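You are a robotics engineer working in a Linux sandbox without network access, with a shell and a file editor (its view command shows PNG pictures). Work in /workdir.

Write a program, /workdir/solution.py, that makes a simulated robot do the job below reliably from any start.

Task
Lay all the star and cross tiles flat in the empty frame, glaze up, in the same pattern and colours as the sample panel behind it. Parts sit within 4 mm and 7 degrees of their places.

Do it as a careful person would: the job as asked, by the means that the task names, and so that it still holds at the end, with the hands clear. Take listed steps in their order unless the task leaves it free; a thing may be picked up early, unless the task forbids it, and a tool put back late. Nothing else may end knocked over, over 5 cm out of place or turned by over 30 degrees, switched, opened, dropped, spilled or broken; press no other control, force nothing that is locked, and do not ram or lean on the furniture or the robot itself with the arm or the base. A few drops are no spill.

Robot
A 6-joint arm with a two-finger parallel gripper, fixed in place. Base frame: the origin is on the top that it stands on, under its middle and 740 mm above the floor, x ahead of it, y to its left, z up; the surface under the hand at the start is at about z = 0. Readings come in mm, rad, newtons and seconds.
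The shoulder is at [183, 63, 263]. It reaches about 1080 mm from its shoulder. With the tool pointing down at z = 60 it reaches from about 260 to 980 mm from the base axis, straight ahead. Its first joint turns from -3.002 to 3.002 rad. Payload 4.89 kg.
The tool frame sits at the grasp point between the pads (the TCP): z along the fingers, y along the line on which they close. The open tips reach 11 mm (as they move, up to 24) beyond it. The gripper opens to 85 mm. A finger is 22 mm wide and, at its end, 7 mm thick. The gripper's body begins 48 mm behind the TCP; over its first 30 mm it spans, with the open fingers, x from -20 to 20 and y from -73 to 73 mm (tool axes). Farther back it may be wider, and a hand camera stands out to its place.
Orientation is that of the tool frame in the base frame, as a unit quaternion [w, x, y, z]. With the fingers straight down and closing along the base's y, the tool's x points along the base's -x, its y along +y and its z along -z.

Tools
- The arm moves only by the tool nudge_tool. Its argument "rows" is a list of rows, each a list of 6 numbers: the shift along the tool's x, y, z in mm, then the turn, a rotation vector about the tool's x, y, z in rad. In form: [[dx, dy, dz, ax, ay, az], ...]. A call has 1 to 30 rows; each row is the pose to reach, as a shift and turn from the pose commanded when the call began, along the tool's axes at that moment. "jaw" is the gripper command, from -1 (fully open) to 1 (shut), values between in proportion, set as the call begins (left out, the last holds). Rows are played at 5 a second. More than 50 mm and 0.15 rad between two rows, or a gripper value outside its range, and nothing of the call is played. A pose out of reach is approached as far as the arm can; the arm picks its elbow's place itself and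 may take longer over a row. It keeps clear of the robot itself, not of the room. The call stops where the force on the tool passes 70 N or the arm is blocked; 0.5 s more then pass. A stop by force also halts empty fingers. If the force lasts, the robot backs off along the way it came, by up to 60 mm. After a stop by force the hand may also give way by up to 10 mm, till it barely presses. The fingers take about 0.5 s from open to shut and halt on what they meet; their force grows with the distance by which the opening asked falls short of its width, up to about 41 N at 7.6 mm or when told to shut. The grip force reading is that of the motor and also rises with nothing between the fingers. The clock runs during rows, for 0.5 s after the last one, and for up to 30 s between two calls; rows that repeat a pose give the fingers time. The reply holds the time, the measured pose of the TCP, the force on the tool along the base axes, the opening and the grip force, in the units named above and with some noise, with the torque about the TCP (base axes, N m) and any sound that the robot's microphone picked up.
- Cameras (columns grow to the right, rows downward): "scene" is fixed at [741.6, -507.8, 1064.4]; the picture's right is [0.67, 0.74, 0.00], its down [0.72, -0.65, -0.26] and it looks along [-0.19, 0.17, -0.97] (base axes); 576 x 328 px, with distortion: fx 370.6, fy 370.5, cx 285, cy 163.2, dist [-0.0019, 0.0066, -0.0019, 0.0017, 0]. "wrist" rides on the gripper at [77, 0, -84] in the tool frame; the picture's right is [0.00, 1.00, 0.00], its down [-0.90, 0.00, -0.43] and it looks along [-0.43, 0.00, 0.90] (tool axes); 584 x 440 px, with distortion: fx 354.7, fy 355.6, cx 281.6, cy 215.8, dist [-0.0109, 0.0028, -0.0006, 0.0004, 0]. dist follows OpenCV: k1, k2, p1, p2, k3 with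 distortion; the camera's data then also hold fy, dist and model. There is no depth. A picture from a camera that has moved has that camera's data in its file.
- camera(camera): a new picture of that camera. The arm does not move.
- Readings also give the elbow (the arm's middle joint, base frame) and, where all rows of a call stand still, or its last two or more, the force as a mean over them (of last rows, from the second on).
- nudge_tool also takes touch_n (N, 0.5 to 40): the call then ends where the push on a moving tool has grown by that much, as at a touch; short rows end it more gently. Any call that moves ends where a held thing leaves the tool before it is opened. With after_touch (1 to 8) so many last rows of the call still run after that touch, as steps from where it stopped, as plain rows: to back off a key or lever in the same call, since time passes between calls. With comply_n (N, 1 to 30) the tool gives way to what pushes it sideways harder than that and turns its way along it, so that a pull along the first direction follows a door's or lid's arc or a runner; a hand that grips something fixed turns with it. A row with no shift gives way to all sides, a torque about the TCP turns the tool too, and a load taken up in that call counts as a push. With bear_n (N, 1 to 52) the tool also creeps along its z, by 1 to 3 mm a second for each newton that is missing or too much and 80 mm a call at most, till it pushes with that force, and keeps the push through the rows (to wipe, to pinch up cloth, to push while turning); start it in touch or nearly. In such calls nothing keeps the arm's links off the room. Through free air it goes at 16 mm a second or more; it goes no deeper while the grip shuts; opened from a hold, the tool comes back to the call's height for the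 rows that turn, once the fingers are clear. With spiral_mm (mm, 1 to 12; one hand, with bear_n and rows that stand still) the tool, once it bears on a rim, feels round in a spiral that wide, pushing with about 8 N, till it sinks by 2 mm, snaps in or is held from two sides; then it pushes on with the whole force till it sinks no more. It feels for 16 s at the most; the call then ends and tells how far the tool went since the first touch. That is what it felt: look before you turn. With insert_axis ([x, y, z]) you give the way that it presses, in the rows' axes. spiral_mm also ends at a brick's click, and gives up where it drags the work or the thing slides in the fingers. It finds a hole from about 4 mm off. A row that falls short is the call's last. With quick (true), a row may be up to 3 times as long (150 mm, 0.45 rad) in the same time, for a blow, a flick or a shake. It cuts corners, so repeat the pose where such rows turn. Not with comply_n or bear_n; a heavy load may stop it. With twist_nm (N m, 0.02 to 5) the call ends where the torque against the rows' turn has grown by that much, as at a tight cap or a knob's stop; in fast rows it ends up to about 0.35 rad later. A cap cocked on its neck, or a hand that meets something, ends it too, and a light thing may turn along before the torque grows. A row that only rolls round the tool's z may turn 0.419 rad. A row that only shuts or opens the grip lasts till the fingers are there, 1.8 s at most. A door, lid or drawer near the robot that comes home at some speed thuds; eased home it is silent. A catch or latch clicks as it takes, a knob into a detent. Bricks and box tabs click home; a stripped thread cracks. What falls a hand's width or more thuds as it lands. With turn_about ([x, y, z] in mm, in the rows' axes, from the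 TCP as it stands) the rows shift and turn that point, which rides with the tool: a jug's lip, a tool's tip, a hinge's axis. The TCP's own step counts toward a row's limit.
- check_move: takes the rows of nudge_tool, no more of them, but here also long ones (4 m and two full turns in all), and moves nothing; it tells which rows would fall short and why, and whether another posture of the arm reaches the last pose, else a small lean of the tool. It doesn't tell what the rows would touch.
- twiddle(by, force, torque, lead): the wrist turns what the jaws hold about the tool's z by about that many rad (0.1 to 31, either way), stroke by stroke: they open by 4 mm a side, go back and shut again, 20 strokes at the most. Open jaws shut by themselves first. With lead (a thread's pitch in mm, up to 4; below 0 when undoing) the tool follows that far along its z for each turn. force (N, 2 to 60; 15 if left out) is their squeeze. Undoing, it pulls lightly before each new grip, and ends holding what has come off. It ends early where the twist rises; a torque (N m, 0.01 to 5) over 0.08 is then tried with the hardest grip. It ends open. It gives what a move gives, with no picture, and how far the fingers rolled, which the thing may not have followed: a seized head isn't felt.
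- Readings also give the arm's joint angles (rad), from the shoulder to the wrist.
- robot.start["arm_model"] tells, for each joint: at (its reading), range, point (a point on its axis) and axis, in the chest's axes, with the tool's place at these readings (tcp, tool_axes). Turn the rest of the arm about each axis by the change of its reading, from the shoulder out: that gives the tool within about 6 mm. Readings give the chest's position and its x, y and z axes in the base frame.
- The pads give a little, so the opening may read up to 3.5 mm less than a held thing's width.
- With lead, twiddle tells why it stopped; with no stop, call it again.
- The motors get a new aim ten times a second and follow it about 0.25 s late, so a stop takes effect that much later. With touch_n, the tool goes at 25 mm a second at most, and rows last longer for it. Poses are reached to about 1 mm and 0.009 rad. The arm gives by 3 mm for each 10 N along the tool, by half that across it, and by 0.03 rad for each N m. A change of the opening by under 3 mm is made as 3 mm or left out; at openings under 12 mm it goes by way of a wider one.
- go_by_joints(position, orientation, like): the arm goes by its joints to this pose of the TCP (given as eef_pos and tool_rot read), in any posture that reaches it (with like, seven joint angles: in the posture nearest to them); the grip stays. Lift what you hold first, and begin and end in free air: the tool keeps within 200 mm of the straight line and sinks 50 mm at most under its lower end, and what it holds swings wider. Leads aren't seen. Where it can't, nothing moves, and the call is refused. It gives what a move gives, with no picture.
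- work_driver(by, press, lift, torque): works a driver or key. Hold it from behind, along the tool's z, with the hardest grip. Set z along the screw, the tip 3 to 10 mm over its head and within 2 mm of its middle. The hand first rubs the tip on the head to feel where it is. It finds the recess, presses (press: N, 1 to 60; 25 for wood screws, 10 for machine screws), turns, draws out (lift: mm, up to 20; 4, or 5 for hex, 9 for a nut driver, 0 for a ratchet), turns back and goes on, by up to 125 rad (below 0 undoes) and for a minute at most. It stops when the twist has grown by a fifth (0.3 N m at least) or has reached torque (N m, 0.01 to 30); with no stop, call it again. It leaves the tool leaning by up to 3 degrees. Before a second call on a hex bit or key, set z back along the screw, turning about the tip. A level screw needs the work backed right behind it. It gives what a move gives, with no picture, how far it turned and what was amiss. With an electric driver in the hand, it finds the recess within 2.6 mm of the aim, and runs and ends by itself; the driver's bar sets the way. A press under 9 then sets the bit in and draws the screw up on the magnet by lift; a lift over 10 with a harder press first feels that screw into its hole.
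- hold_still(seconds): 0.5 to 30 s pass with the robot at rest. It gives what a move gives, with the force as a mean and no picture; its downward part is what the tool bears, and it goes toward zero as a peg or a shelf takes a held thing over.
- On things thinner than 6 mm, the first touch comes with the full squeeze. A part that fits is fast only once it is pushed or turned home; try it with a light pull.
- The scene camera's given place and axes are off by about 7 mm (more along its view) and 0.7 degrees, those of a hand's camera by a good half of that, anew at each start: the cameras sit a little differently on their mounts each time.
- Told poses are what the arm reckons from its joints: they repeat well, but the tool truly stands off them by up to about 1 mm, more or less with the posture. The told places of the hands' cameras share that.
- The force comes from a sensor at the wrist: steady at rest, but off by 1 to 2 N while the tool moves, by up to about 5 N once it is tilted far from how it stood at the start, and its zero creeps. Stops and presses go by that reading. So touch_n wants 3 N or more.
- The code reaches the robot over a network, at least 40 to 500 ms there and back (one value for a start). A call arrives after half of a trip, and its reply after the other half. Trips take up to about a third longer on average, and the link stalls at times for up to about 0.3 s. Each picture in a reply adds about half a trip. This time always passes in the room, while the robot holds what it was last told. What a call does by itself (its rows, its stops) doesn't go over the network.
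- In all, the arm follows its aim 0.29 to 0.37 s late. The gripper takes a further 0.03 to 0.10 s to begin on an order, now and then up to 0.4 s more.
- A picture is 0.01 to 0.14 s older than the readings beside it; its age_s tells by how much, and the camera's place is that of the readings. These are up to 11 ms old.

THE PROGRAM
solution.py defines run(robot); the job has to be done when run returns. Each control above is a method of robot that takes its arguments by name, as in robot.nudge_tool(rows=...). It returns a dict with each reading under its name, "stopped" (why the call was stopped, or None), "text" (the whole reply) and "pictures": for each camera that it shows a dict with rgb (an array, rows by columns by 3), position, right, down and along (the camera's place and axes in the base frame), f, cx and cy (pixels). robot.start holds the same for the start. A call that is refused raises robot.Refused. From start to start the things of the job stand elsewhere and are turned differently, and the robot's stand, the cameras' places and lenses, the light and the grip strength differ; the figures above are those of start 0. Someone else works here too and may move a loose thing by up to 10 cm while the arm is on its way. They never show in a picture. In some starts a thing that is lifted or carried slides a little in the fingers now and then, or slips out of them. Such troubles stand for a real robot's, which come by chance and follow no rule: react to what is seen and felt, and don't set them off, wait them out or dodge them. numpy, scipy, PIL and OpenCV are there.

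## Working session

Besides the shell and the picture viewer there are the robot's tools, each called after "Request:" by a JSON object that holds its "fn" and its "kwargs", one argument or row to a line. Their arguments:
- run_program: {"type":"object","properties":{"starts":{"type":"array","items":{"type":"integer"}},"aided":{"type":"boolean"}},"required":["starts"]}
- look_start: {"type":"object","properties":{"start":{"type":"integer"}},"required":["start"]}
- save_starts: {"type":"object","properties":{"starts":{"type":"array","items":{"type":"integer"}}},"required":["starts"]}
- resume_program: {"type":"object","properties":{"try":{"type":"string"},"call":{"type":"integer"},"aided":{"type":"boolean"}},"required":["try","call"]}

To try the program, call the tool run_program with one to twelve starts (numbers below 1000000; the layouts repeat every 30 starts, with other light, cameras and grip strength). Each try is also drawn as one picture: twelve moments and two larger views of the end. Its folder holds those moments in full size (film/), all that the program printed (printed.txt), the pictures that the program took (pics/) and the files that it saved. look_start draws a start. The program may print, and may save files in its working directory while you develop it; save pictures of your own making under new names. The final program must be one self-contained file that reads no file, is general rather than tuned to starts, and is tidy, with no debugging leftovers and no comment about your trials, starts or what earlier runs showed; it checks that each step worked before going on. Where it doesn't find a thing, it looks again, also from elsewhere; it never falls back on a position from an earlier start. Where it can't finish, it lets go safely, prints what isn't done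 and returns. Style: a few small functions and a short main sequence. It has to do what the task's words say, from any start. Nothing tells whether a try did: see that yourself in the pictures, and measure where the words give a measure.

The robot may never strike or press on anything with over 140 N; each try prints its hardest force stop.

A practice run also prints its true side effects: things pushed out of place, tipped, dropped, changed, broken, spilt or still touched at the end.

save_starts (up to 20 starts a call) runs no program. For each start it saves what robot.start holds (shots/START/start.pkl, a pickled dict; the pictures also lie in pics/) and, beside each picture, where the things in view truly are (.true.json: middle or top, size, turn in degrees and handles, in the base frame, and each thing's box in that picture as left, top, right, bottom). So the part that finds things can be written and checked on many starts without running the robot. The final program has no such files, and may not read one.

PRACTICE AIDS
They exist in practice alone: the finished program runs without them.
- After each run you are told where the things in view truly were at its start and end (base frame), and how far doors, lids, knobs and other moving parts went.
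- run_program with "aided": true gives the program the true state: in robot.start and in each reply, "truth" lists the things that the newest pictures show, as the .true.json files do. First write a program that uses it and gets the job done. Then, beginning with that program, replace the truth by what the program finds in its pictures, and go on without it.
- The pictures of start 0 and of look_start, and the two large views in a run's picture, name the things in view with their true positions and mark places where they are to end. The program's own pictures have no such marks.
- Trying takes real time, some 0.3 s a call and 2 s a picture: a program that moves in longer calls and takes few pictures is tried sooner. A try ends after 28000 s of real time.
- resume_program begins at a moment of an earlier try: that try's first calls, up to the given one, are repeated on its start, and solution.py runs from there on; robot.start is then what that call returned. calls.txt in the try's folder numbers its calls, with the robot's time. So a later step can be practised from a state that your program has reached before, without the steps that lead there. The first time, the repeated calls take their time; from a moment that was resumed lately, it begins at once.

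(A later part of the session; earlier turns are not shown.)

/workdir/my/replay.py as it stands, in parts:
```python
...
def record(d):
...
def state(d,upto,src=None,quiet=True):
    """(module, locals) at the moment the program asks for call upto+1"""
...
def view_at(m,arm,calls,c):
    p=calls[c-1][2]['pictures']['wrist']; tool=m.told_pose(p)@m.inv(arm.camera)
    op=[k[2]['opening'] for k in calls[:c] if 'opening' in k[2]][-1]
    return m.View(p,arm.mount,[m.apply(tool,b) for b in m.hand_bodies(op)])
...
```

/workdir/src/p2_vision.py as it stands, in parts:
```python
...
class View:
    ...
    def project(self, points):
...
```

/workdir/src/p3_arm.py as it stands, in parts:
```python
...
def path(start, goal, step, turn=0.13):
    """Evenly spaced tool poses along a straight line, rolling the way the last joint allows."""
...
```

View /workdir/runs/016_start8/film.png

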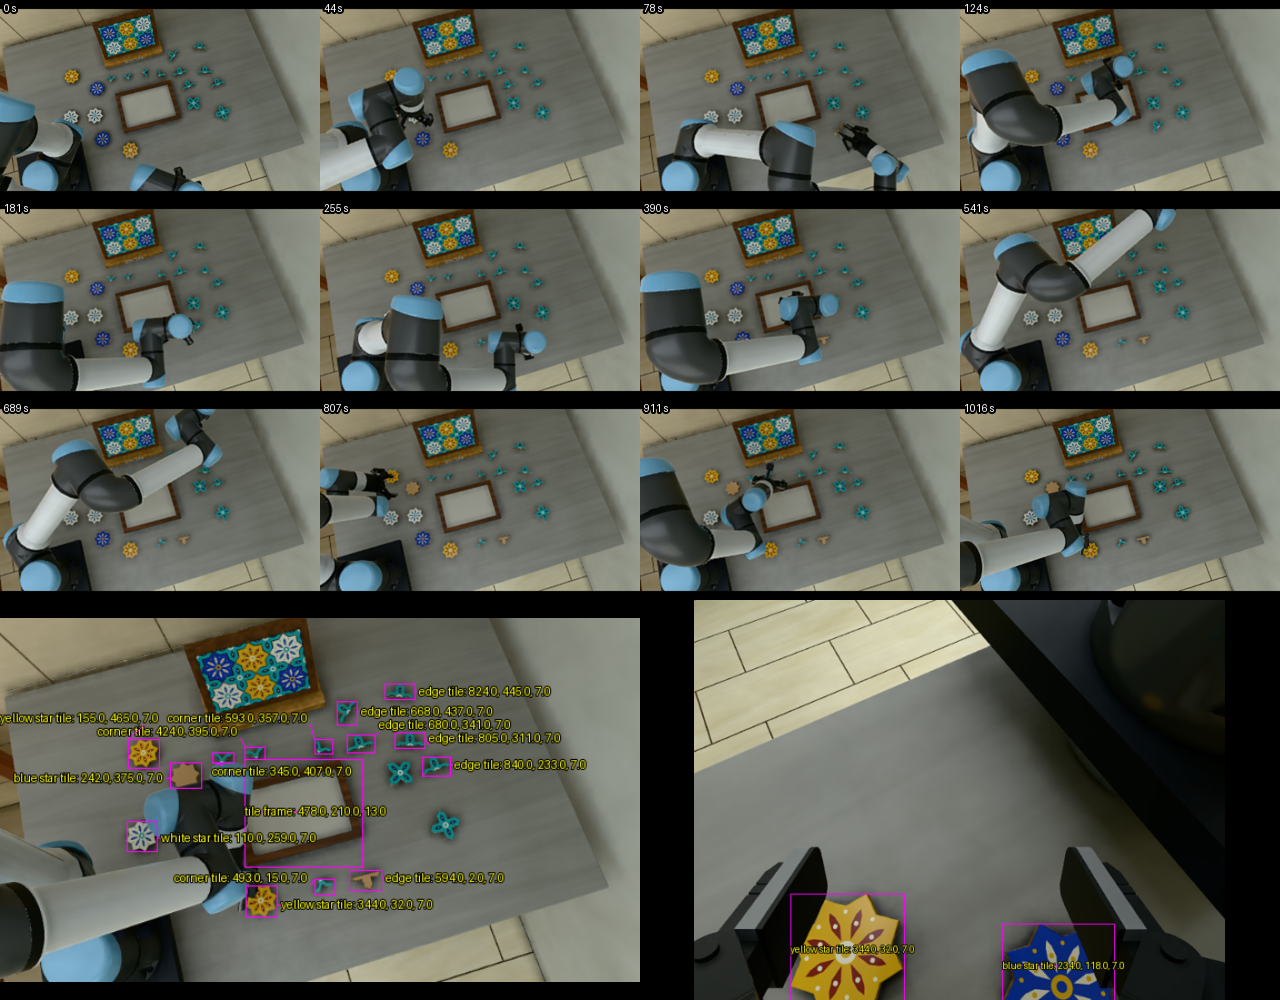

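```bash
cd /workdir && cat > my/t36.py <<'EOF'
import sys,numpy as np,cv2
sys.path.insert(0,'my'); import replay
np.set_printoptions(suppress=True,precision=2,linewidth=220)
d='runs/016_start8'
m,L=replay.state(d,20); arm=L['arm']; _,calls=replay.record(d)
ims=[]
for c,P in [(102,(652,-44,14)),(110,(652,-44,14)),(112,(652,-44,14)),(120,(652,-44,14)),(133,(594,8,14)),(135,(594,8,14)),(137,(594,8,14)),(173,(594,8,14)),(495,(160,386,14)),(497,(160,386,14)),(508,(242,375,14)),(510,(242,375,14))]:
    v=replay.view_at(m,arm,calls,c); P=np.array(P,float); u,w=v.project(P[None])[0].astype(int)
    s=int(55*355/m.norm(v.eye-P)); im=cv2.copyMakeBorder(v.picture['rgb'][:,:,::-1],300,300,300,300,0)[w+300-s:w+300+s,u+300-s:u+300+s]
    col=np.median(v.rgb[w-3:w+4,u-3:u+4].reshape(-1,3),0); print(c,col,round(col[2]/col[0],2),round((col[1]-col[2])/(col[0]-col[2]),2))
    im=cv2.resize(im,(300,300),interpolation=cv2.INTER_CUBIC); cv2.putText(im,str(c),(5,20),0,.6,(0,255,255),1); ims.append(im)
cv2.imwrite('my/o.png',np.vstack([np.hstack(ims[i:i+4]) for i in range(0,len(ims),4)]))
EOF
python3 my/t36.py
```

```text
102 [1.3 1.  0.7] 0.55 0.52
110 [1.4 1.1 0.8] 0.56 0.52
112 [1.2 1.  0.6] 0.53 0.53
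120 [1.3 1.  0.7] 0.56 0.51
133 [1.4 1.1 0.8] 0.58 0.5
135 [1.2 1.  0.7] 0.53 0.51
137 [1.3 1.  0.7] 0.54 0.52
173 [1.3 1.  0.7] 0.56 0.52
495 [1.3 1.  0.7] 0.56 0.53
497 [1.4 1.1 0.8] 0.56 0.5
508 [1.3 1.  0.7] 0.54 0.53
510 [1.4 1.1 0.8] 0.56 0.53
```

View /workdir/my/o.png

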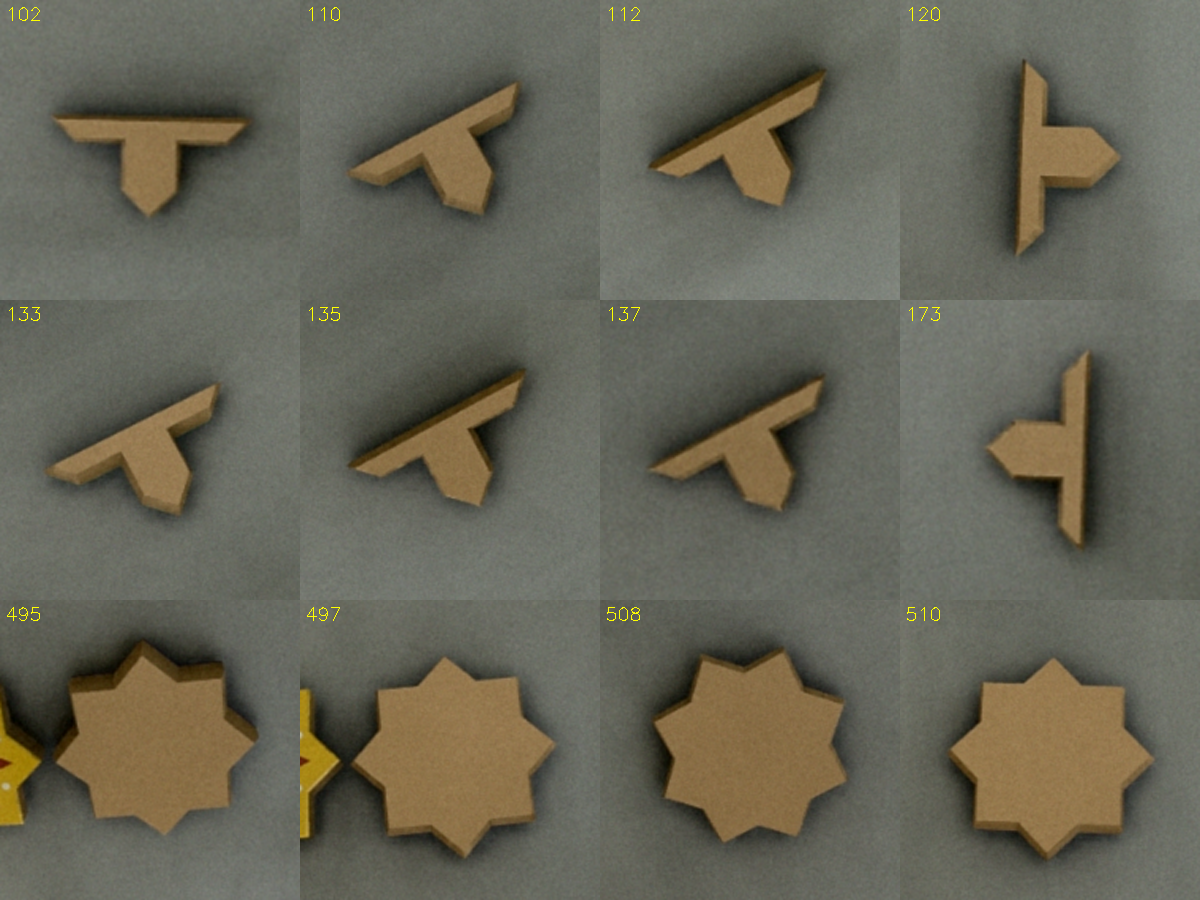

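```bash
cd /workdir; ls; cat build.sh; wc -l src/*.py; cat src/p1_things.py
```

```text
build.sh
my
pics
runs
shots
solution.py
src
src_v1
src_v2
src_v3
src_v4
start0
#!/bin/bash
cd /workdir/src
cat p1_things.py p2_vision.py p3_arm.py p4_job.py > /workdir/solution.py
[ "$1" = final ] || cat dev_tail.py >> /workdir/solution.py
[ "$1" = drop ] && (echo "_SEED = ${2:-0}"; cat dev_drop.py) >> /workdir/solution.py
[ "$1" = fall ] && (echo "_CASES = $2"; cat dev_fall.py) >> /workdir/solution.py
true
   14 src/dev_drop.py
   32 src/dev_fall.py
   69 src/dev_tail.py
  269 src/p1_things.py
  308 src/p2_vision.py
  239 src/p3_arm.py
  693 src/p4_job.py
 1624 total
"""Lay star and cross tiles into a frame, copying the sample panel behind it.

Lengths are in mm, angles in rad, poses are 4x4 matrices in the base frame.
A tile's origin is the middle of its painted rosette, on the glaze.  The frame's
origin is on the table under its middle, with y pointing at the sample.
"""
from collections import Counter, namedtuple
from copy import deepcopy
from functools import lru_cache
from itertools import islice, product

import cv2
import numpy as np
from numpy.linalg import inv, norm
from scipy import fft
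from scipy.ndimage import gaussian_filter1d
from scipy.optimize import minimize
from scipy.spatial.transform import Rotation

DEG = np.pi / 180


# ---------------------------------------------------------------- geometry

def pose(position=(0, 0, 0), turn=(0, 0, 0)):
    T = np.eye(4)
    T[:3, :3] = Rotation.from_rotvec(turn).as_matrix()
    T[:3, 3] = position
    return T


def level(x=0.0, y=0.0, z=0.0, yaw=0.0):
    return pose((x, y, z), (0, 0, yaw))


def raised(T, dz):
    return level(z=dz) @ T


def apply(T, points):
    return np.asarray(points, float) @ T[:3, :3].T + T[:3, 3]


def heading(T):
    return np.arctan2(T[1, 0], T[0, 0])


def slope(T):
    return np.arccos(min(1.0, abs(T[2, 2])))


def difference(A, B):
    """Shift and turn that lead from A to B, in the axes of A."""
    D = inv(A) @ B
    return np.r_[D[:3, 3], Rotation.from_matrix(D[:3, :3]).as_rotvec()]


def beneath(T):
    return level(*T[:2, 3], 0, heading(T))


def spread(A, B):
    return norm(A[:2, 3] - B[:2, 3])


def turned(points, angle):
    c, s = np.cos(angle), np.sin(angle)
    return np.asarray(points, float) @ np.array([[c, s], [-s, c]])


def rectangle(half_x, half_y):
    return np.array([[-1, -1], [1, -1], [1, 1], [-1, 1]]) * [half_x, half_y]


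def lifted(polygon, z=0.0):
    return np.c_[polygon, np.full(len(polygon), z)]


def distance_outside(polygon, points):
    """Signed distance of points in the plane from a polygon."""
    contour = np.float32(polygon)
    return np.array([-cv2.pointPolygonTest(contour, (float(p[0]), float(p[1])), True) for p in points])


# ---------------------------------------------------------------- the things of the job

PITCH, THICK = 80.0, 14.0                # pattern pitch, tile thickness
TIP, SHOULDER, WAIST = 38.6, 27.9, 10.7  # a cross's arm: length, straight part, half width
FLOOR, RIM = 16.0, 25.0                  # heights of the frame's bed and rim
LAID = FLOOR + THICK
TOLERANCE = (4.0, 7 * DEG)
INSIDE, OUTSIDE = rectangle(120.4, 80.4), rectangle(138.5, 98.5)
FOOT = rectangle(152, 94) + [0, 22]      # the foot of the sample's stand, round the point under the sample

STARS = ("blue", "white", "yellow")
CROSSES = ("corner", "edge", "cross")
STAR = np.vstack([turned([[29.5 if k % 2 else TIP, 0]], k * np.pi / 8) for k in range(16)])
ARM = [[SHOULDER, -WAIST], [TIP, 0], [SHOULDER, WAIST], [WAIST, WAIST]]
CROSS = np.vstack([turned(ARM, k * np.pi / 2) for k in range(4)])
OUTLINE = {"cross": CROSS,
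           "edge": np.vstack([[[1 - TIP, 1], [TIP - 1, 1]], CROSS[2:9]]),
           "corner": np.vstack([[[1, 1], [TIP - 1, 1]], CROSS[2:5], [[1, TIP - 1]]]),
           **{kind: STAR for kind in STARS}}
SYMMETRY = {"cross": 4, "edge": 1, "corner": 1, **{kind: 8 for kind in STARS}}
SIDES = {"cross": [45], "edge": [-90, 45, 135], "corner": [-90, 180, 45],    # those that it can stand on
         **{kind: [22.5] for kind in STARS}}
BEVEL = 0.8                              # the painted face stands this far above the outline
STAR_PETAL = [[7.8, 0], [18.0, -3.2], [22.85, -2.4], [28.1, 0], [22.85, 2.4], [18.0, 3.2]]
CROSS_PETAL = [[8.7, 0], [18.3, -4.4], [23.0, -3.2], [27.8, 0], [23.0, 3.2], [18.3, 4.4]]

# Colours as multiples of the table's grey.
GREY, CREAM, CLAY = (1.0, 1.0, 1.0), (1.65, 1.62, 1.5), (0.55, 0.39, 0.14)
WOOD, BED, TEAL = (0.65, 0.32, 0.14), (1.35, 1.35, 1.3), (0.15, 1.15, 1.2)
GLAZE = {"blue": (0.15, 0.3, 1.25), "white": CREAM, "yellow": (1.6, 1.2, 0.12),
         **{kind: TEAL for kind in CROSSES}}
PETAL = {"blue": CREAM, "white": (0.15, 0.4, 1.05), "yellow": (0.9, 0.2, 0.1),
         **{kind: (0.05, 0.3, 0.55) for kind in CROSSES}}
# Mixes of red, green and blue that fall off sharply across a thing's outline.
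WOODEN = (1.0, -0.3, -0.7)
CONTRAST = {"blue": (-0.5, -0.5, 1.0), "white": (0.0, 0.4, 0.6), "yellow": (0.6, 0.4, -0.7),
            **{kind: (-1.0, 0.5, 0.5) for kind in CROSSES}}

Tile = namedtuple("Tile", "kind pose")
Edges = namedtuple("Edges", "points normals mixes")

STAR_PLACES = [level(x * PITCH, y * PITCH) for y in (-0.5, 0.5) for x in (-1, 0, 1)]
CROSS_PLACES = [Tile(kind, level(x * PITCH, y * PITCH, 0, quarter * np.pi / 2)) for kind, x, y, quarter in [
    ("corner", -1.5, -1, 0), ("corner", 1.5, -1, 1), ("corner", 1.5, 1, 2), ("corner", -1.5, 1, 3),
    ("edge", -0.5, -1, 0), ("edge", 0.5, -1, 0), ("edge", 1.5, 0, 1),
    ("edge", 0.5, 1, 2), ("edge", -0.5, 1, 2), ("edge", -1.5, 0, 3),
    ("cross", -0.5, 0, 0), ("cross", 0.5, 0, 0)]]


def petals(kind):
    count, petal = (8, STAR_PETAL) if kind in STARS else (4, CROSS_PETAL)
    return [turned(petal, 2 * np.pi * k / count) for k in range(count)]


def outline_of(tile):
    return apply(tile.pose, lifted(OUTLINE[tile.kind]))


def middle_of(tile):
    return outline_of(tile).mean(0)


def body_of(tile):
    return np.vstack([outline_of(tile), outline_of(tile) - THICK * tile.pose[:3, 2]])


def faces_of(tile, upper=0.0, lower=THICK):
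    """The faces of the slice of a tile between two depths under its glaze."""
    a, b = (outline_of(tile) - depth * tile.pose[:3, 2] for depth in (upper, lower))
    return [a, b, *np.stack([a, np.roll(a, 1, 0), np.roll(b, 1, 0), b], 1)]


def fallen(tile):
    """Whether a tile stands on a side or lies on its face."""
    return tile.pose[2, 2] < 0.5


def footprint(tile):
    """What a tile covers from above, and its height."""
    body = body_of(tile)
    cover = cv2.convexHull(np.float32(body[:, :2]))[:, 0] if fallen(tile) else outline_of(tile)[:, :2]
    return cover, body[:, 2].max()


def resting(kind, tip=0, side=0):
    """A tile on the ground over the origin, tipped by so many degrees toward one of its sides."""
    turn = pose(turn=(0, tip * DEG, 0)) @ level(yaw=-side * DEG)
    body = body_of(Tile(kind, turn))
    return Tile(kind, level(*-body.mean(0)[:2], -body[:, 2].min()) @ turn)


def gap_between(a, b):
    """The narrowest gap between two outlines; below zero where they overlap."""
    return min(distance_outside(a[:, :2], b).min(), distance_outside(b[:, :2], a).min())


def polygon_edges(polygon, mix, step=2.5, margin=2.0, z=0.0):
    """Points along a polygon's sides with their outward normals."""
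    points, normals = [], []
    for a, b in zip(polygon, np.roll(polygon, -1, 0)):
        length = norm(b - a)
        along = (b - a) / length
        for s in np.linspace(margin, length - margin, max(1, round(length / step) - 1)):
            points.append([*(a + s * along), z])
            normals.append([along[1], -along[0], 0])
    return Edges(np.array(points), np.array(normals), np.tile(mix, (len(points), 1)))


def joined(parts):
    return Edges(*(np.vstack(field) for field in zip(*parts)))


def chosen(edges, which):
    return Edges(*(field[which] for field in edges))


@lru_cache(None)
def tile_edges(kind):
    outline = polygon_edges(OUTLINE[kind], CONTRAST[kind])
    if kind in STARS:
        mix = np.sign(sum(PETAL[kind]) - sum(GLAZE[kind])) * np.array([0.3, 0.4, 0.0])
        return joined([outline] + [polygon_edges(p, mix, 3.0, 2.5, BEVEL) for p in petals(kind)])
    radius = norm(outline.points, axis=1)
    on_cream = (radius < 8.5) | ((abs(radius - 18.3) < 2.5) & (abs(outline.points[:, :2]).min(1) < 2))
    return chosen(outline, ~on_cream)


def posed_edges(tile):
    edges = tile_edges(tile.kind)
    return Edges(apply(tile.pose, edges.points), edges.normals @ tile.pose[:3, :3].T, edges.mixes)


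def frame_edges(eye, laid=()):
    """The rim's edges that stand out against what lies beyond them, seen from eye.

    Inner edges next to laid tiles are left out.  All is in the frame's axes.
    """
    outer, inner = (polygon_edges(polygon, WOODEN, 4, 5, RIM) for polygon in (OUTSIDE, INSIDE[::-1]))
    for tile in laid:
        inner = chosen(inner, norm(inner.points - middle_of(tile), axis=1) > 48)
    edges = joined([outer, inner])
    return chosen(edges, ((eye - edges.points) * edges.normals).sum(1) < 0)


def drawing(layers, half, scale, yaw=0.0):
    """A plan of (polygon, colour) layers, half mm to each side, at scale mm a pixel."""
    size, fine = 2 * int(half / scale) + 1, 4
    canvas = np.zeros((size * fine, size * fine, 3), np.float32)
    for polygon, colour in layers:
        corners = turned(polygon, yaw) * fine / scale + (size * fine - 1) / 2
        cv2.fillPoly(canvas, [np.int32(np.round(corners * 16))], colour, shift=4)
    return cv2.resize(canvas, (size, size), interpolation=cv2.INTER_AREA)


def stencil(outline, layers, ground, border, scale, yaw):
    """How a thing looks from above, and the mask of it and a border round it."""
    half = norm(outline, axis=1).max() + border + scale
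    cover = drawing([(outline, GREY)], half, scale, yaw)
    look = cover * drawing(layers, half, scale, yaw) + (1 - cover) * np.float32(ground)
    width = 2 * round(border / scale) + 1
    mask = cv2.dilate(np.uint8(cover[..., 0] > 0.5), cv2.getStructuringElement(cv2.MORPH_ELLIPSE, (width, width)))
    return look, np.float32(mask)


@lru_cache(None)
def tile_stencil(kind, scale, yaw):
    circle = np.vstack([turned([[1, 0]], a) for a in np.arange(16) * np.pi / 8])
    layers = [(rectangle(50, 50), GLAZE[kind]), (7 * circle, CREAM), (3.2 * circle, GLAZE[kind])]
    layers += [(p, PETAL[kind]) for p in petals(kind)]
    return stencil(OUTLINE[kind], layers, (0.75, 0.7, 0.6), 4, scale, yaw)


@lru_cache(None)
def frame_stencil(scale, yaw, empty):
    look, mask = stencil(OUTSIDE, [(2 * OUTSIDE, WOOD), (INSIDE, BED)], GREY, 15, scale, yaw)
    inside = drawing([(INSIDE, GREY)], len(mask) // 2 * scale, scale, yaw)[..., 0] > 0.5
    return look, mask if empty else mask * ~inside


@lru_cache(None)
def panel_stencil(scale, yaw):
    layers = [(outline_of(place)[:, :2], TEAL) for place in CROSS_PLACES]
    return stencil(INSIDE, layers, GREY, 15, scale, yaw)
```

```bash
cd /workdir; cat src/p2_vision.py
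```

```text
# ---------------------------------------------------------------- seeing

def told_pose(picture):
    axes = np.c_[picture["right"], picture["down"], picture["along"]]
    return pose(picture["position"], Rotation.from_matrix(axes).as_rotvec())


class View:
    """A picture with its camera; mount is the camera's offset from its told pose."""

    def __init__(self, picture, mount=np.eye(4), hand=()):
        self.picture, self.told, self.mount = picture, told_pose(picture), mount
        rgb = np.float32(picture["rgb"])
        self.clear = np.zeros(rgb.shape[:2], np.uint8)
        self.clear[3:-3, 3:-3] = 1
        for part in hand:
            self.hide(part)
        self.rgb = rgb / self.grey(rgb[self.clear > 0][::7])

    @staticmethod
    def grey(colours):
        """The prevailing neutral colour, which is the table's."""
        colours = colours[colours.min(1) > 0.7 * colours.max(1)]
        if len(colours) < 50:
            return np.float32([110, 110, 110])
        return np.maximum(np.median(colours, 0), 10)

    @property
    def eye(self):
        return (self.told @ self.mount)[:3, 3]

    def project(self, points):
        p = self.picture
        local = apply(inv(self.told @ self.mount), points)
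        x, y = (np.clip(local[..., k] / np.maximum(local[..., 2], 1.0), -3, 3) for k in (0, 1))
        k1, k2, p1, p2, k3 = p.get("dist", np.zeros(5))
        r = np.minimum(x * x + y * y, 2.0)
        radial = 1 + r * (k1 + r * (k2 + r * k3))
        u = x * radial + 2 * p1 * x * y + p2 * (r + 2 * x * x)
        v = y * radial + p1 * (r + 2 * y * y) + 2 * p2 * x * y
        return np.stack([p["cx"] + p["f"] * u, p["cy"] + p.get("fy", p["f"]) * v], -1)

    def hide(self, corners):
        """Leave out what a convex body covers."""
        cv2.fillConvexPoly(self.clear, cv2.convexHull(np.int32(np.round(self.project(corners)))), 0)

    def erase(self, faces, where=True):
        """Paints over faces that are accounted for."""
        covered = np.zeros_like(self.clear)
        for face in faces:
            corners = [np.int32(np.round(self.project(face)))]
            cv2.polylines(cv2.fillPoly(covered, corners, 1), corners, True, 1, 3)
        self.rgb[(covered > 0) & where] = GREY

    def sample(self, pixels):
        """Colours at an array of pixel places, and whether they can be seen."""
        pixels = np.float32(pixels)
        return (cv2.remap(self.rgb, pixels, None, cv2.INTER_LINEAR),
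                cv2.remap(self.clear, pixels, None, cv2.INTER_NEAREST) > 0)

    def shows(self, points):
        return self.sample(self.project(points)[None])[1][0]

    def plan(self, plane, half, scale):
        """The picture as seen square-on to a plane, half mm to each side of its origin."""
        steps = np.arange(-2 * int(half / scale) - 1, 2 * int(half / scale) + 1) * scale / 2 + scale / 4
        x, y = np.meshgrid(steps, steps)
        colours, seen = self.sample(self.project(apply(plane, np.dstack([x, y, 0 * x]))))
        colours[~seen] = GREY
        return cv2.resize(colours, None, fx=0.5, fy=0.5, interpolation=cv2.INTER_AREA), seen[::2, ::2]


def matches(plan, stencils, mixes, scale, least):
    """Yields (score, pose in the plan) where a stencil correlates with a plan, best first.

    The stencils go by yaw; both sides are compared in the given mixes of red, green and blue.
    """
    size = (fft.next_fast_len(len(plan) + len(stencils[0][0]) // 2, True),) * 2

    def tints(colours):
        return np.maximum(colours @ np.float32(mixes).T, 0).transpose(2, 0, 1)

    def slide(spectrum, kernel):
        full = fft.irfft2(spectrum * fft.rfft2(kernel[..., ::-1, ::-1], size), size)
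        window = slice(kernel.shape[-1] // 2, kernel.shape[-1] // 2 + len(plan))
        return full[..., window, window]

    image = tints(plan)
    sums = fft.rfft2(np.concatenate([image, (image ** 2).sum(0, keepdims=True)]), size)
    scores = []
    for look, mask in stencils.values():
        look = tints(look)
        look = (look - look[:, mask > 0].mean(1)[:, None, None]) * mask
        energy, local = (look ** 2).sum(), slide(sums, mask)
        variance = local[-1] - (local[:-1] ** 2).sum(0) / mask.sum()
        scores.append(slide(sums[:-1], look).sum(0) / np.sqrt(energy * np.maximum(variance, 0.08 * energy)))
    best, yaws = np.max(scores, 0), np.array(list(stencils))[np.argmax(scores, 0)]
    rows, columns = np.nonzero((best > least) & (best == cv2.dilate(best, np.ones((11, 11)))))
    for row, column in sorted(zip(rows, columns), key=lambda at: -best[at]):
        x, y = (np.array([column, row]) - len(plan) // 2) * scale
        yield best[row, column], level(x, y, 0, yaws[row, column])


def trace(view, edges, T, reach):
    """Looks up to reach mm across a model's edges for the picture's own.

    Returns the model's edges that were found, their pixels and directions, and how many are in view.
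    """
    at = view.project(apply(T, edges.points))
    along = view.project(apply(T, edges.points + np.cross([0, 0, 1], edges.normals))) - at
    outward = view.project(apply(T, edges.points + edges.normals)) - at
    across = along[:, ::-1] * [1, -1] / np.maximum(norm(along, axis=1, keepdims=True), 1e-9)
    across *= np.sign((across * outward).sum(1, keepdims=True))
    width = np.clip(reach * np.median(norm(along, axis=1)), 2.5, 40)
    offsets = np.arange(-width, width + 0.1, 0.25)
    colours, seen = view.sample(at[:, None] + offsets[:, None] * across[:, None])
    fall = -4 * gaussian_filter1d((colours * edges.mixes[:, None]).sum(2), 3, axis=1, order=1, mode="nearest")
    crest = (fall > np.roll(fall, 1, 1)) & (fall >= np.roll(fall, -1, 1)) & seen
    peak = (fall * crest * (1 - 0.4 * abs(offsets) / width))[:, 1:-1].argmax(1) + 1
    before, top, after = (fall[np.arange(len(at)), peak + k] for k in (-1, 0, 1))
    seen = seen[:, len(offsets) // 2 - 8:len(offsets) // 2 + 8].all(1)
    found = seen & crest[np.arange(len(at)), peak] & (top > 0.03)
    offset = offsets[peak] + 0.125 * (before - after) / np.minimum(before - 2 * top + after, -1e-9)
    pixels = at + offset[:, None] * across
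    return chosen(edges, found), pixels[found], across[found], seen.sum()


def misses(view, traced, T, swell=0.0):
    """Pixels by which a model at pose T lies off the edges that were traced."""
    edges, pixels, across, _ = traced
    return ((view.project(apply(T, edges.points + swell * edges.normals)) - pixels) * across).sum(1)


def robust_solve(residuals, sigmas, spread_px, start):
    """Least squares that shrugs off outliers, with a pull of 1 / sigma on each unknown."""
    x = start.copy()
    steps = np.diag(1e-3 * sigmas)
    for _ in range(4):
        r = residuals(x)
        J = np.array([(residuals(x + step) - r) / 1e-3 for step in steps]).T
        weighted = J.T / (1 + (r / spread_px) ** 2) / spread_px ** 2
        x = x - sigmas * np.linalg.solve(weighted @ J + np.eye(len(x)), weighted @ r + x / sigmas)
    return x


# How far a thing may be from where it was expected: shifts, turns, and swell of its outline by blur.
FLAT = np.array([10, 10, 1e-3, 1e-5, 1e-5, 0.2, 0.06])
FREE = np.array([15, 15, 15, 0.2, 0.2, 0.2, 0.06])


def fit(views, edges_for, T, sigmas, reaches):
    """Moves a model onto its edges in the views.  Returns the pose and the share of edges that agree."""
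    x = np.zeros(7)
    for reach in reaches:
        traces = [trace(view, edges_for(view), T @ pose(x[:3], x[3:6]), reach) for view in views]

        def residuals(x):
            moved = T @ pose(x[:3], x[3:6])
            return np.concatenate([misses(v, t, moved, x[6]) for v, t in zip(views, traces)])

        x = robust_solve(residuals, sigmas, 0.5 * reach, x)
    slack = max(0.8, 0.55 * views[0].picture["f"] / norm(views[0].eye - T[:3, 3]))
    agreement = 1 / (1 + (residuals(x) / slack) ** 4)
    return T @ pose(x[:3], x[3:6]), agreement.sum() / max(sum(t[3] for t in traces), 15)


def fit_tile(views, tile, sigmas, reaches=(5, 3, 2, 1, 1)):
    T, quality = fit(views, lambda view: tile_edges(tile.kind), tile.pose, sigmas, reaches)
    return Tile(tile.kind, T), quality


def fit_frame(view, frame, laid, sigmas, reaches):
    """Fits the frame by its rim or, where little of that shows, by the tiles in it too (given in its axes)."""
    edges = frame_edges(apply(inv(frame), view.eye), laid)
    if view.shows(apply(frame, edges.points)).sum() < 50:
        edges = joined([edges] + [posed_edges(tile) for tile in laid])
    return fit([view], lambda _: edges, frame, sigmas, reaches)


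def spot_frame(view, centre=(0, 0), half=1000, empty=True):
    """(score, pose) of what looks most like the frame."""
    plan, _ = view.plan(level(*centre[:2], RIM), half, 6)
    stencils = {yaw: frame_stencil(6, yaw, empty) for yaw in np.arange(0, 180, 5) * DEG}
    score, offset = next(matches(plan, stencils, [WOODEN, (0.15, 0.15, 0.15)], 6, 0.2), (0.0, np.eye(4)))
    return score, level(*centre[:2]) @ offset


def spot_tiles(view, centre, half, height, kinds, least):
    """Rough poses of the tiles whose glaze lies at about this height, down to a least score."""
    plane, scale = level(*centre[:2], height), 2
    plan, _ = view.plan(plane, half, scale)
    for kind in kinds:
        stencils = {yaw: tile_stencil(kind, scale, yaw) for yaw in np.arange(0, 360 / SYMMETRY[kind], 9) * DEG}
        mix = CONTRAST["blue" if kind == "white" else kind]
        yield from (Tile(kind, plane @ T) for _, T in islice(matches(plan, stencils, [mix], scale, least), 10))


def calibrate(views, frame):
    """The camera's offset on its mount and the frame's pose, from views of the empty frame."""
    sigmas, x = np.r_[[10.0] * 3, [0.03] * 3, 30, 30, 0.2, 0.3], np.zeros(10)

    def arrange(x):
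        for view in views:
            view.mount = pose(x[:3], x[3:6])
        return frame @ level(x[6], x[7], 0, x[8])

    def residuals(x):
        T = arrange(x)
        return np.concatenate([misses(v, t, T, x[9]) for v, t in zip(views, traces)])

    for reach in (14, 10, 6, 3, 1, 1):
        T = arrange(x)
        traces = [trace(view, frame_edges(apply(inv(T), view.eye)), T, reach) for view in views]
        x = robust_solve(residuals, sigmas, 0.5 * reach, x)
    quality = (abs(residuals(x)) < 0.8).sum() / max(sum(t[3] for t in traces), 100)
    return pose(x[:3], x[3:6]), arrange(x), quality


def glaze_of(view, T):
    """Which colour the star at pose T has."""
    spots = np.vstack([turned([[17, 0], [21, 0]], (k + 0.5) * np.pi / 4) for k in range(8)])
    colours, seen = view.sample(view.project(apply(T, lifted(spots)))[None])
    if seen.sum() < 6:
        return None
    red, green, blue = np.median(colours[seen], 0)
    return "blue" if blue > 1.3 * red else "yellow" if red > 1.4 * blue else "white"


def in_full_view(view, tile, share=0.95):
    edges = tile_edges(tile.kind)
    return view.shows(apply(tile.pose, edges.points + 5 * edges.normals)).mean() >= share


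def hues(colours):
    """Colours without their brightness."""
    return colours / np.maximum(colours.sum(-1, keepdims=True), 0.2)


def browns(colours):
    """Where colours are those of wood, and where those of bare clay."""
    red, green, blue = np.moveaxis(colours, -1, 0)
    yellowness = (green - blue) / np.maximum(red - blue, 0.01)
    return (blue < 0.9 * red) & (yellowness < 0.54), (blue < 0.6 * red) & (abs(yellowness - 0.67) < 0.13)


def portrait(tile, eye, plane, half, scale):
    """The hues of a tile on a grey ground, as a plan of a level plane shows them from eye."""
    layers = [(rectangle(2 * half, 2 * half), GREY)]
    slices = [(2, THICK, CLAY), (0, 2, GLAZE[tile.kind])]
    for upper, lower, colour in slices if apply(inv(tile.pose), eye)[2] > 0 else slices[::-1]:
        for face in faces_of(tile, upper, lower):
            shadow = eye + (face - eye) * (plane[2, 3] - eye[2]) / (face[:, 2:] - eye[2])
            layers.append((shadow[:, :2] - plane[:2, 3], colour))
    return hues(drawing(layers, half, scale))


def likeness(view, tile):
    """How well a tile's portrait correlates with a view."""
    plane = level(*body_of(tile).mean(0))
    seen, drawn = hues(view.plan(plane, 48, 1.5)[0]), portrait(tile, view.eye, plane, 48, 1.5)
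    return cv2.matchTemplate(seen, drawn, cv2.TM_CCOEFF_NORMED)[0, 0]


def spot_fallen(view, centre, half, kinds):
    """For each patch of bare clay round a point, the fallen tile that looks most like it."""
    ground, square = level(*centre[:2], 20), np.ones((3, 3))
    clay = np.uint8(browns(view.plan(ground, half, 2)[0])[1])
    _, _, patches, middles = cv2.connectedComponentsWithStats(cv2.dilate(cv2.erode(clay, square), square, iterations=2))
    rests = [resting(kind, *way) for kind in kinds for way in [(180, 0)] + [(90, side) for side in SIDES[kind]]]
    for k in [k for k in np.argsort(-patches[:, cv2.CC_STAT_AREA]) if 60 < patches[k, cv2.CC_STAT_AREA] < 2000][:4]:
        plane = ground @ level(*2 * (middles[k] - len(clay) // 2))
        plan, options = hues(view.plan(plane, 74, 2)[0]), []
        for rest, yaw in product(rests, np.arange(0, 360, 15) * DEG):
            tile = Tile(rest.kind, level(*plane[:2, 3], 5, yaw) @ rest.pose)
            scores = cv2.matchTemplate(plan, portrait(tile, view.eye, plane, 48, 2), cv2.TM_CCOEFF_NORMED)
            _, score, _, at = cv2.minMaxLoc(scores)
            options.append((score, Tile(tile.kind, level(*2 * (np.array(at) - len(scores) // 2)) @ tile.pose)))
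        yield max(options, key=lambda option: option[0])[1]


def fit_fallen(views, tile):
    """Moves a fallen tile till it looks most like the views.  Returns it and its likeness."""
    centre = level(*body_of(tile).mean(0))

    def moved(x):
        return Tile(tile.kind, centre @ pose(x[:3], x[3:] / 25) @ inv(centre) @ tile.pose)

    def misfit(x):
        return 0.002 * norm(x[3:5]) - np.mean([likeness(view, moved(x)) for view in views])

    x = np.zeros(6)
    for step in (8, 3):
        x = minimize(misfit, x, method="Nelder-Mead", options={"initial_simplex": x + step * np.eye(7, 6), "maxfev": 150}).x
    return moved(x), -misfit(x)


def spot_panel(view, guess):
    """The sample panel's pose, found near a guess, or None."""
    plan, _ = view.plan(guess, 260, 3)
    stencils = {yaw: panel_stencil(3, yaw) for yaw in np.arange(-9, 10, 3) * DEG}
    edges = joined([posed_edges(place) for place in CROSS_PLACES])
    for _, offset in matches(plan, stencils, [CONTRAST["cross"]], 3, 0.3):
        panel, quality = fit([view], lambda _: edges, guess @ offset, 3 * FREE, (9, 7, 5, 3, 2, 1, 1))
        if quality > 0.6:
            return panel
    return None
```

```bash
cd /workdir; cat src/p3_arm.py
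```

```text
# ---------------------------------------------------------------- the arm

SHOULDER_AXIS = np.array([60.0, 0.0, 263.0])
UPPER_ARM, FOREARM, WRIST_OFFSET, WRIST_LINK, HAND = 425.0, 392.0, 134.0, 100.0, 242.0
SPAN, SWING_LIMIT, ROLL_LIMIT = (150.0, 800.0), 2.1, 2.88    # shoulder to wrist; first and last joint
OWN_BODY = [((-125, -245, 60), (152, 115, 102)), ((-10, -70, 0), (130, 70, 330))]    # plate and column
POST, POST_BERTH = (-57.0, -188.0), 65.0    # the post on the plate, and how far the robot keeps from it
OPEN = 85.0


class Stuck(Exception):
    """The job can't go on."""


def hand_pose(yaw, tilt=0.0):
    """Fingers down, camera looking along yaw; a positive tilt turns the fingers toward the camera's side."""
    return level(yaw=yaw) @ pose(turn=(0, np.pi + tilt, 0))


def tip_reach(opening):
    """How far the fingertips stand beyond the TCP."""
    return np.interp(opening, [21, 34, 43, 55, 68, 77, 85], [24.1, 23.2, 22.1, 19.7, 16.7, 13.9, 11.0])


def finger_points(opening):
    """Points on the lower ends of the fingers, in the tool's axes."""
    profile = [(out, up) for up in range(0, 21, 4) for out in (0, np.interp(up, [0, 10, 20], [7.5, 10, 15]))]
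    return np.array([[x, side * (opening / 2 + out), tip_reach(opening) - up]
                     for side in (-1, 1) for x in (-11, -4, 4, 11) for out, up in profile])


def hand_bodies(opening):
    """Convex bodies that cover the hand in the wrist picture, in the tool's axes."""
    y, z = opening / 2, tip_reach(opening)
    pad = [(10, y, z - 0.5), (10, y + 9, z - 0.5), (11, y, z - 40), (14, y + 17, z - 20)]
    links = [(15, y + 2, z - 32), (17, y + 20, z - 22), (20, 0, -58), (20, y / 2 + 55, -45)]
    return [[(front * x, side * y, z) for x, y, z in body for front in (-1, 1)]
            for body in (pad, links) for side in (-1, 1)]


def wrist_axes(positions, fingers):
    """For tool positions and finger directions: the wrist, the shoulder's axis and the wrist link's."""
    wrist = positions - HAND * fingers
    x, y = (wrist - SHOULDER_AXIS)[:, :2].T
    swing = np.arctan2(y, x) - np.arcsin(np.minimum(WRIST_OFFSET / np.hypot(x, y), 1))
    side = np.c_[-np.sin(swing), np.cos(swing), 0 * swing]
    link = np.cross(fingers, side)
    return wrist, side, link / norm(link, axis=1, keepdims=True)


def roll_of(tools):
    """The last joint's angle at these tool poses."""
    link = wrist_axes(tools[:, :3, 3], tools[:, :3, 2])[2]
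    return np.arctan2((link * tools[:, :3, 1]).sum(1), -(link * tools[:, :3, 0]).sum(1))


def arm_balls(tools):
    """Balls that cover arm and hand at these tool poses, and how far the joints are from their ends."""
    wrist, side, link = wrist_axes(tools[:, :3, 3], tools[:, :3, 2])
    ahead, up = np.cross(side, [0, 0, 1]), np.array([0, 0, 1])
    far_end = wrist - WRIST_LINK * link - WRIST_OFFSET * side
    out, high = ((far_end - SHOULDER_AXIS) * ahead).sum(1), far_end[:, 2] - SHOULDER_AXIS[2]
    span = np.hypot(out, high)
    lean = np.arctan2(out, high) - np.arccos(np.clip(
        (UPPER_ARM ** 2 + span ** 2 - FOREARM ** 2) / (2 * UPPER_ARM * span), -1, 1))
    elbow = SHOULDER_AXIS + UPPER_ARM * (np.sin(lean)[:, None] * ahead + np.cos(lean)[:, None] * up)

    def on_tool(*point):
        return tools[:, :3, :3] @ point + tools[:, :3, 3]

    rods = [((SHOULDER_AXIS + elbow) / 2 + 138 * side, elbow + 138 * side, 55, 5),
            (elbow + 20 * side, elbow + 147 * side, 58, 3), (elbow + 7 * side, far_end + 7 * side, 42, 10),
            (far_end - 13 * side, far_end + 134 * side, 44, 5), (wrist - 110 * link, wrist + 10 * link, 44, 4),
            (on_tool(0, 0, -HAND - 20), on_tool(0, 0, -95), 43, 5), (on_tool(50, 0, -100), on_tool(80, 0, -95), 26, 2),
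            (on_tool(0, -50, -55), on_tool(0, 50, -55), 25, 4), (on_tool(0, -40, -10), on_tool(0, 40, -10), 16, 4)]
    centres = np.stack([a + s * (b - a) for a, b, _, n in rods for s in np.linspace(0, 1, n)], 1)
    radii = np.array([radius for _, _, radius, n in rods for _ in range(n)])
    sideways, swing = abs((tools[:, :3, 2] * side).sum(1)), abs(np.arctan2(ahead[:, 1], ahead[:, 0]))
    spare = np.min([span - SPAN[0], SPAN[1] - span, out - 60, 300 * (SWING_LIMIT - swing),
                    300 * (ROLL_LIMIT - abs(roll_of(tools))), 300 * (0.76 - sideways)], 0)
    return centres, radii, spare


def box_gap(points, low, high):
    beyond = np.maximum(np.subtract(low, points), points - np.array(high))
    return norm(np.maximum(beyond, 0), axis=-1) + np.minimum(beyond.max(-1), 0)


def clearance(tools, panels):
    """The room that the arm has at each tool pose; below zero where it has none or can't reach.

    The sample leans on a stand, and the table ends at a wall behind that.
    """
    tools = np.asarray(tools)
    centres, radii, spare = arm_balls(tools)
    gaps = [box_gap(centres, *box) - radii for box in OWN_BODY]
    gaps.append(norm(centres[..., :2] - POST, axis=-1) - POST_BERTH - radii)
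    gaps.append(np.where(np.arange(len(radii)) < len(radii) - 8, centres[..., 2] - radii - 15, np.inf))
    for panel in panels:
        on_table = apply(inv(beneath(panel)), centres)
        gaps += [box_gap(apply(inv(panel), centres), (-140, -100, -30), (140, 100, 0)) - radii,
                 box_gap(on_table, (*FOOT[0], 0), (*FOOT[2], 28)) - radii,
                 box_gap(on_table, (-140, 20, 0), (140, 115, 160)) - radii,
                 190 - on_table[..., 1] - radii]
    return np.minimum(np.min(gaps, (0, 2)), np.where(spare > 0, 15 + spare, spare))


def path(start, goal, step, turn=0.13):
    """Evenly spaced tool poses along a straight line, rolling the way the last joint allows."""
    ends = np.array([start, goal])
    rolls = roll_of(ends)

    def at(s):
        def blend(pair):
            return np.outer(1 - s, pair[0]) + np.outer(s, pair[1])

        position, z, roll = blend(ends[:, :3, 3]), blend(ends[:, :3, 2]), blend(rolls)
        z /= norm(z, axis=1, keepdims=True)
        link = wrist_axes(position, z)[2]
        x = -np.cos(roll) * link - np.sin(roll) * np.cross(z, link)
        tools = np.tile(np.eye(4), (len(s), 1, 1))
        tools[:, :3] = np.stack([x, np.cross(z, x), z, position], 2)
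        return tools

    fine = np.linspace(0, 1, 41)
    tools = at(fine)
    turns = Rotation.from_matrix(tools[:, :3, :3])
    effort = np.maximum(norm(np.diff(tools[:, :3, 3], axis=0), axis=1) / step,
                        (turns[:-1].inv() * turns[1:]).magnitude() / turn)
    effort = np.r_[0, np.cumsum(effort + 1e-9)]
    return list(at(np.interp(np.linspace(0, effort[-1], int(effort[-1]) + 2)[1:], effort, fine)))


class Arm:
    """Moves the hand and takes its pictures."""

    def __init__(self, robot):
        self.robot, self.mount, self.panels, self.hub, self.shut = robot, np.eye(4), [], None, False
        self.read(robot.start)
        self.camera = inv(self.tool) @ told_pose(robot.start["pictures"]["wrist"])

    def read(self, reply):
        self.tool = pose(reply["eef_pos"], Rotation.from_quat(np.roll(reply["tool_rot"], -1)).as_rotvec())
        self.opening, self.stopped = reply["opening"], reply["stopped"]

    def holds(self):
        return self.shut and self.opening > 4

    def look(self):
        picture = self.robot.camera(camera="wrist")["pictures"]["wrist"]
        self.tool = told_pose(picture) @ inv(self.camera)
        return View(picture, self.mount, [apply(self.tool, body) for body in hand_bodies(self.opening)])

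    def rows(self, tools):
        return [difference(self.tool, tool).tolist() for tool in tools]

    def follow(self, tools, opening=None, **options):
        """Plays tool poses; False where the robot stopped on the way."""
        if opening is not None:
            options["jaw"], self.shut = float(np.clip(1 - 2 * opening / OPEN, -1, 1)), opening == 0
        while tools:
            tools = path(self.tool, tools[0], 46, 0.143) + tools[1:]
            self.read(self.robot.nudge_tool(rows=self.rows(tools[:23]), **options))
            if self.stopped:
                self.read(self.robot.hold_still(seconds=0.5))
                return False
            tools = tools[23:]
        return True

    def route(self, goal, height):
        """The shortest clear way to a pose that crosses the table with the TCP at this height or above."""
        ways = []
        for z in (height, height + 50, 260):
            a, b = (raised(T, max(0, z - T[2, 3])) for T in (self.tool, goal))
            ways.append([a, b, goal])
            for T in (a, b) if self.hub is not None else ():
                middle = level(*self.hub[:2], min(a[2, 3], b[2, 3])) @ hand_pose(heading(T) + np.pi)
                ways.append([a, middle, b, goal])
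        wanted = min(25, *clearance([self.tool, goal], self.panels)) - 3
        best = 5, None
        for way in ways:
            legs = [(a, b) for a, b in zip([self.tool] + way, way) if norm(difference(a, b)) > 1e-6]
            tools = [T for leg in legs for T in path(*leg, 42)] or [goal]
            room = clearance(tools, self.panels).min()
            if room >= wanted:
                return tools
            best = max(best, (room, tools), key=lambda option: option[0])
        return best[1]

    def travel(self, goal, height=70):
        """Goes to a pose through free air, opening the hand if it is empty; True once it is there."""
        tools = self.route(goal, height)
        if tools is None or not self.follow(tools, None if self.holds() else OPEN):
            return False
        return norm(difference(self.tool, goal)[:3]) < 10

    def can_reach(self, *tools):
        return "would fall short" not in self.robot.check_move(rows=self.rows(tools))

    def settle(self, goal, within, **options):
        """Works off what a move has left over; False where the robot stopped."""
        for _ in range(4):
            off = difference(self.tool, goal)
            if norm(off[:2]) < within and abs(off[2]) < within and norm(off[3:]) < within / 50:
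                break
            if not self.follow(path(self.tool, goal, 20), **options):
                return False
        return True

    def lower(self, goal, within):
        """Goes down to a pose, the last part slowly; False where it touched something first."""
        near = raised(goal, np.clip(self.tool[2, 3] - goal[2, 3], 0, 20))
        return (self.follow(path(self.tool, near, 5) + path(near, goal, 2), touch_n=4)
                and self.settle(goal, within, touch_n=4))

    def grip(self):
        self.follow([self.tool] * 3, 0)

    def rise(self, dz, opening=None):
        """Goes straight up, after the fingers have moved if an opening is given."""
        wait, off = [] if opening is None else [self.tool] * 4, raised(self.tool, 6)
        return self.follow(wait + [off] + path(off, raised(self.tool, dz), 20), opening)

    def aim(self, point, distance, direction=(0, 0, -1), yaws=np.arange(0, 360, 30) * DEG):
        """Brings a point into the upper middle of the wrist picture and returns that view, or None."""
        lens = self.camera @ self.mount
        ray = lens[:3, :3] @ [0, -0.1, 1]
        tools = np.array([hand_pose(yaw, tilt * DEG) for yaw in yaws for tilt in (-35, -20, -5, 10, 20, 35, 50)])
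        tools[:, :3, 3] = point - tools[:, :3, :3] @ (lens[:3, 3] + distance * ray)
        room = clearance(tools, self.panels)
        askew = np.arccos(np.clip(tools[:, :3, :3] @ ray @ direction / norm(ray) / norm(direction), -1, 1))
        cost = askew / 0.25 + abs(roll_of(tools) - roll_of(self.tool[None])) + np.maximum(50 - room, 0) / 10
        usable = (room > 20) & (tools[:, 2, 3] > 85)
        for k in [k for k in np.argsort(cost) if usable[k]][:9:3]:
            if self.travel(tools[k], 85):
                return self.look()
        return None
```

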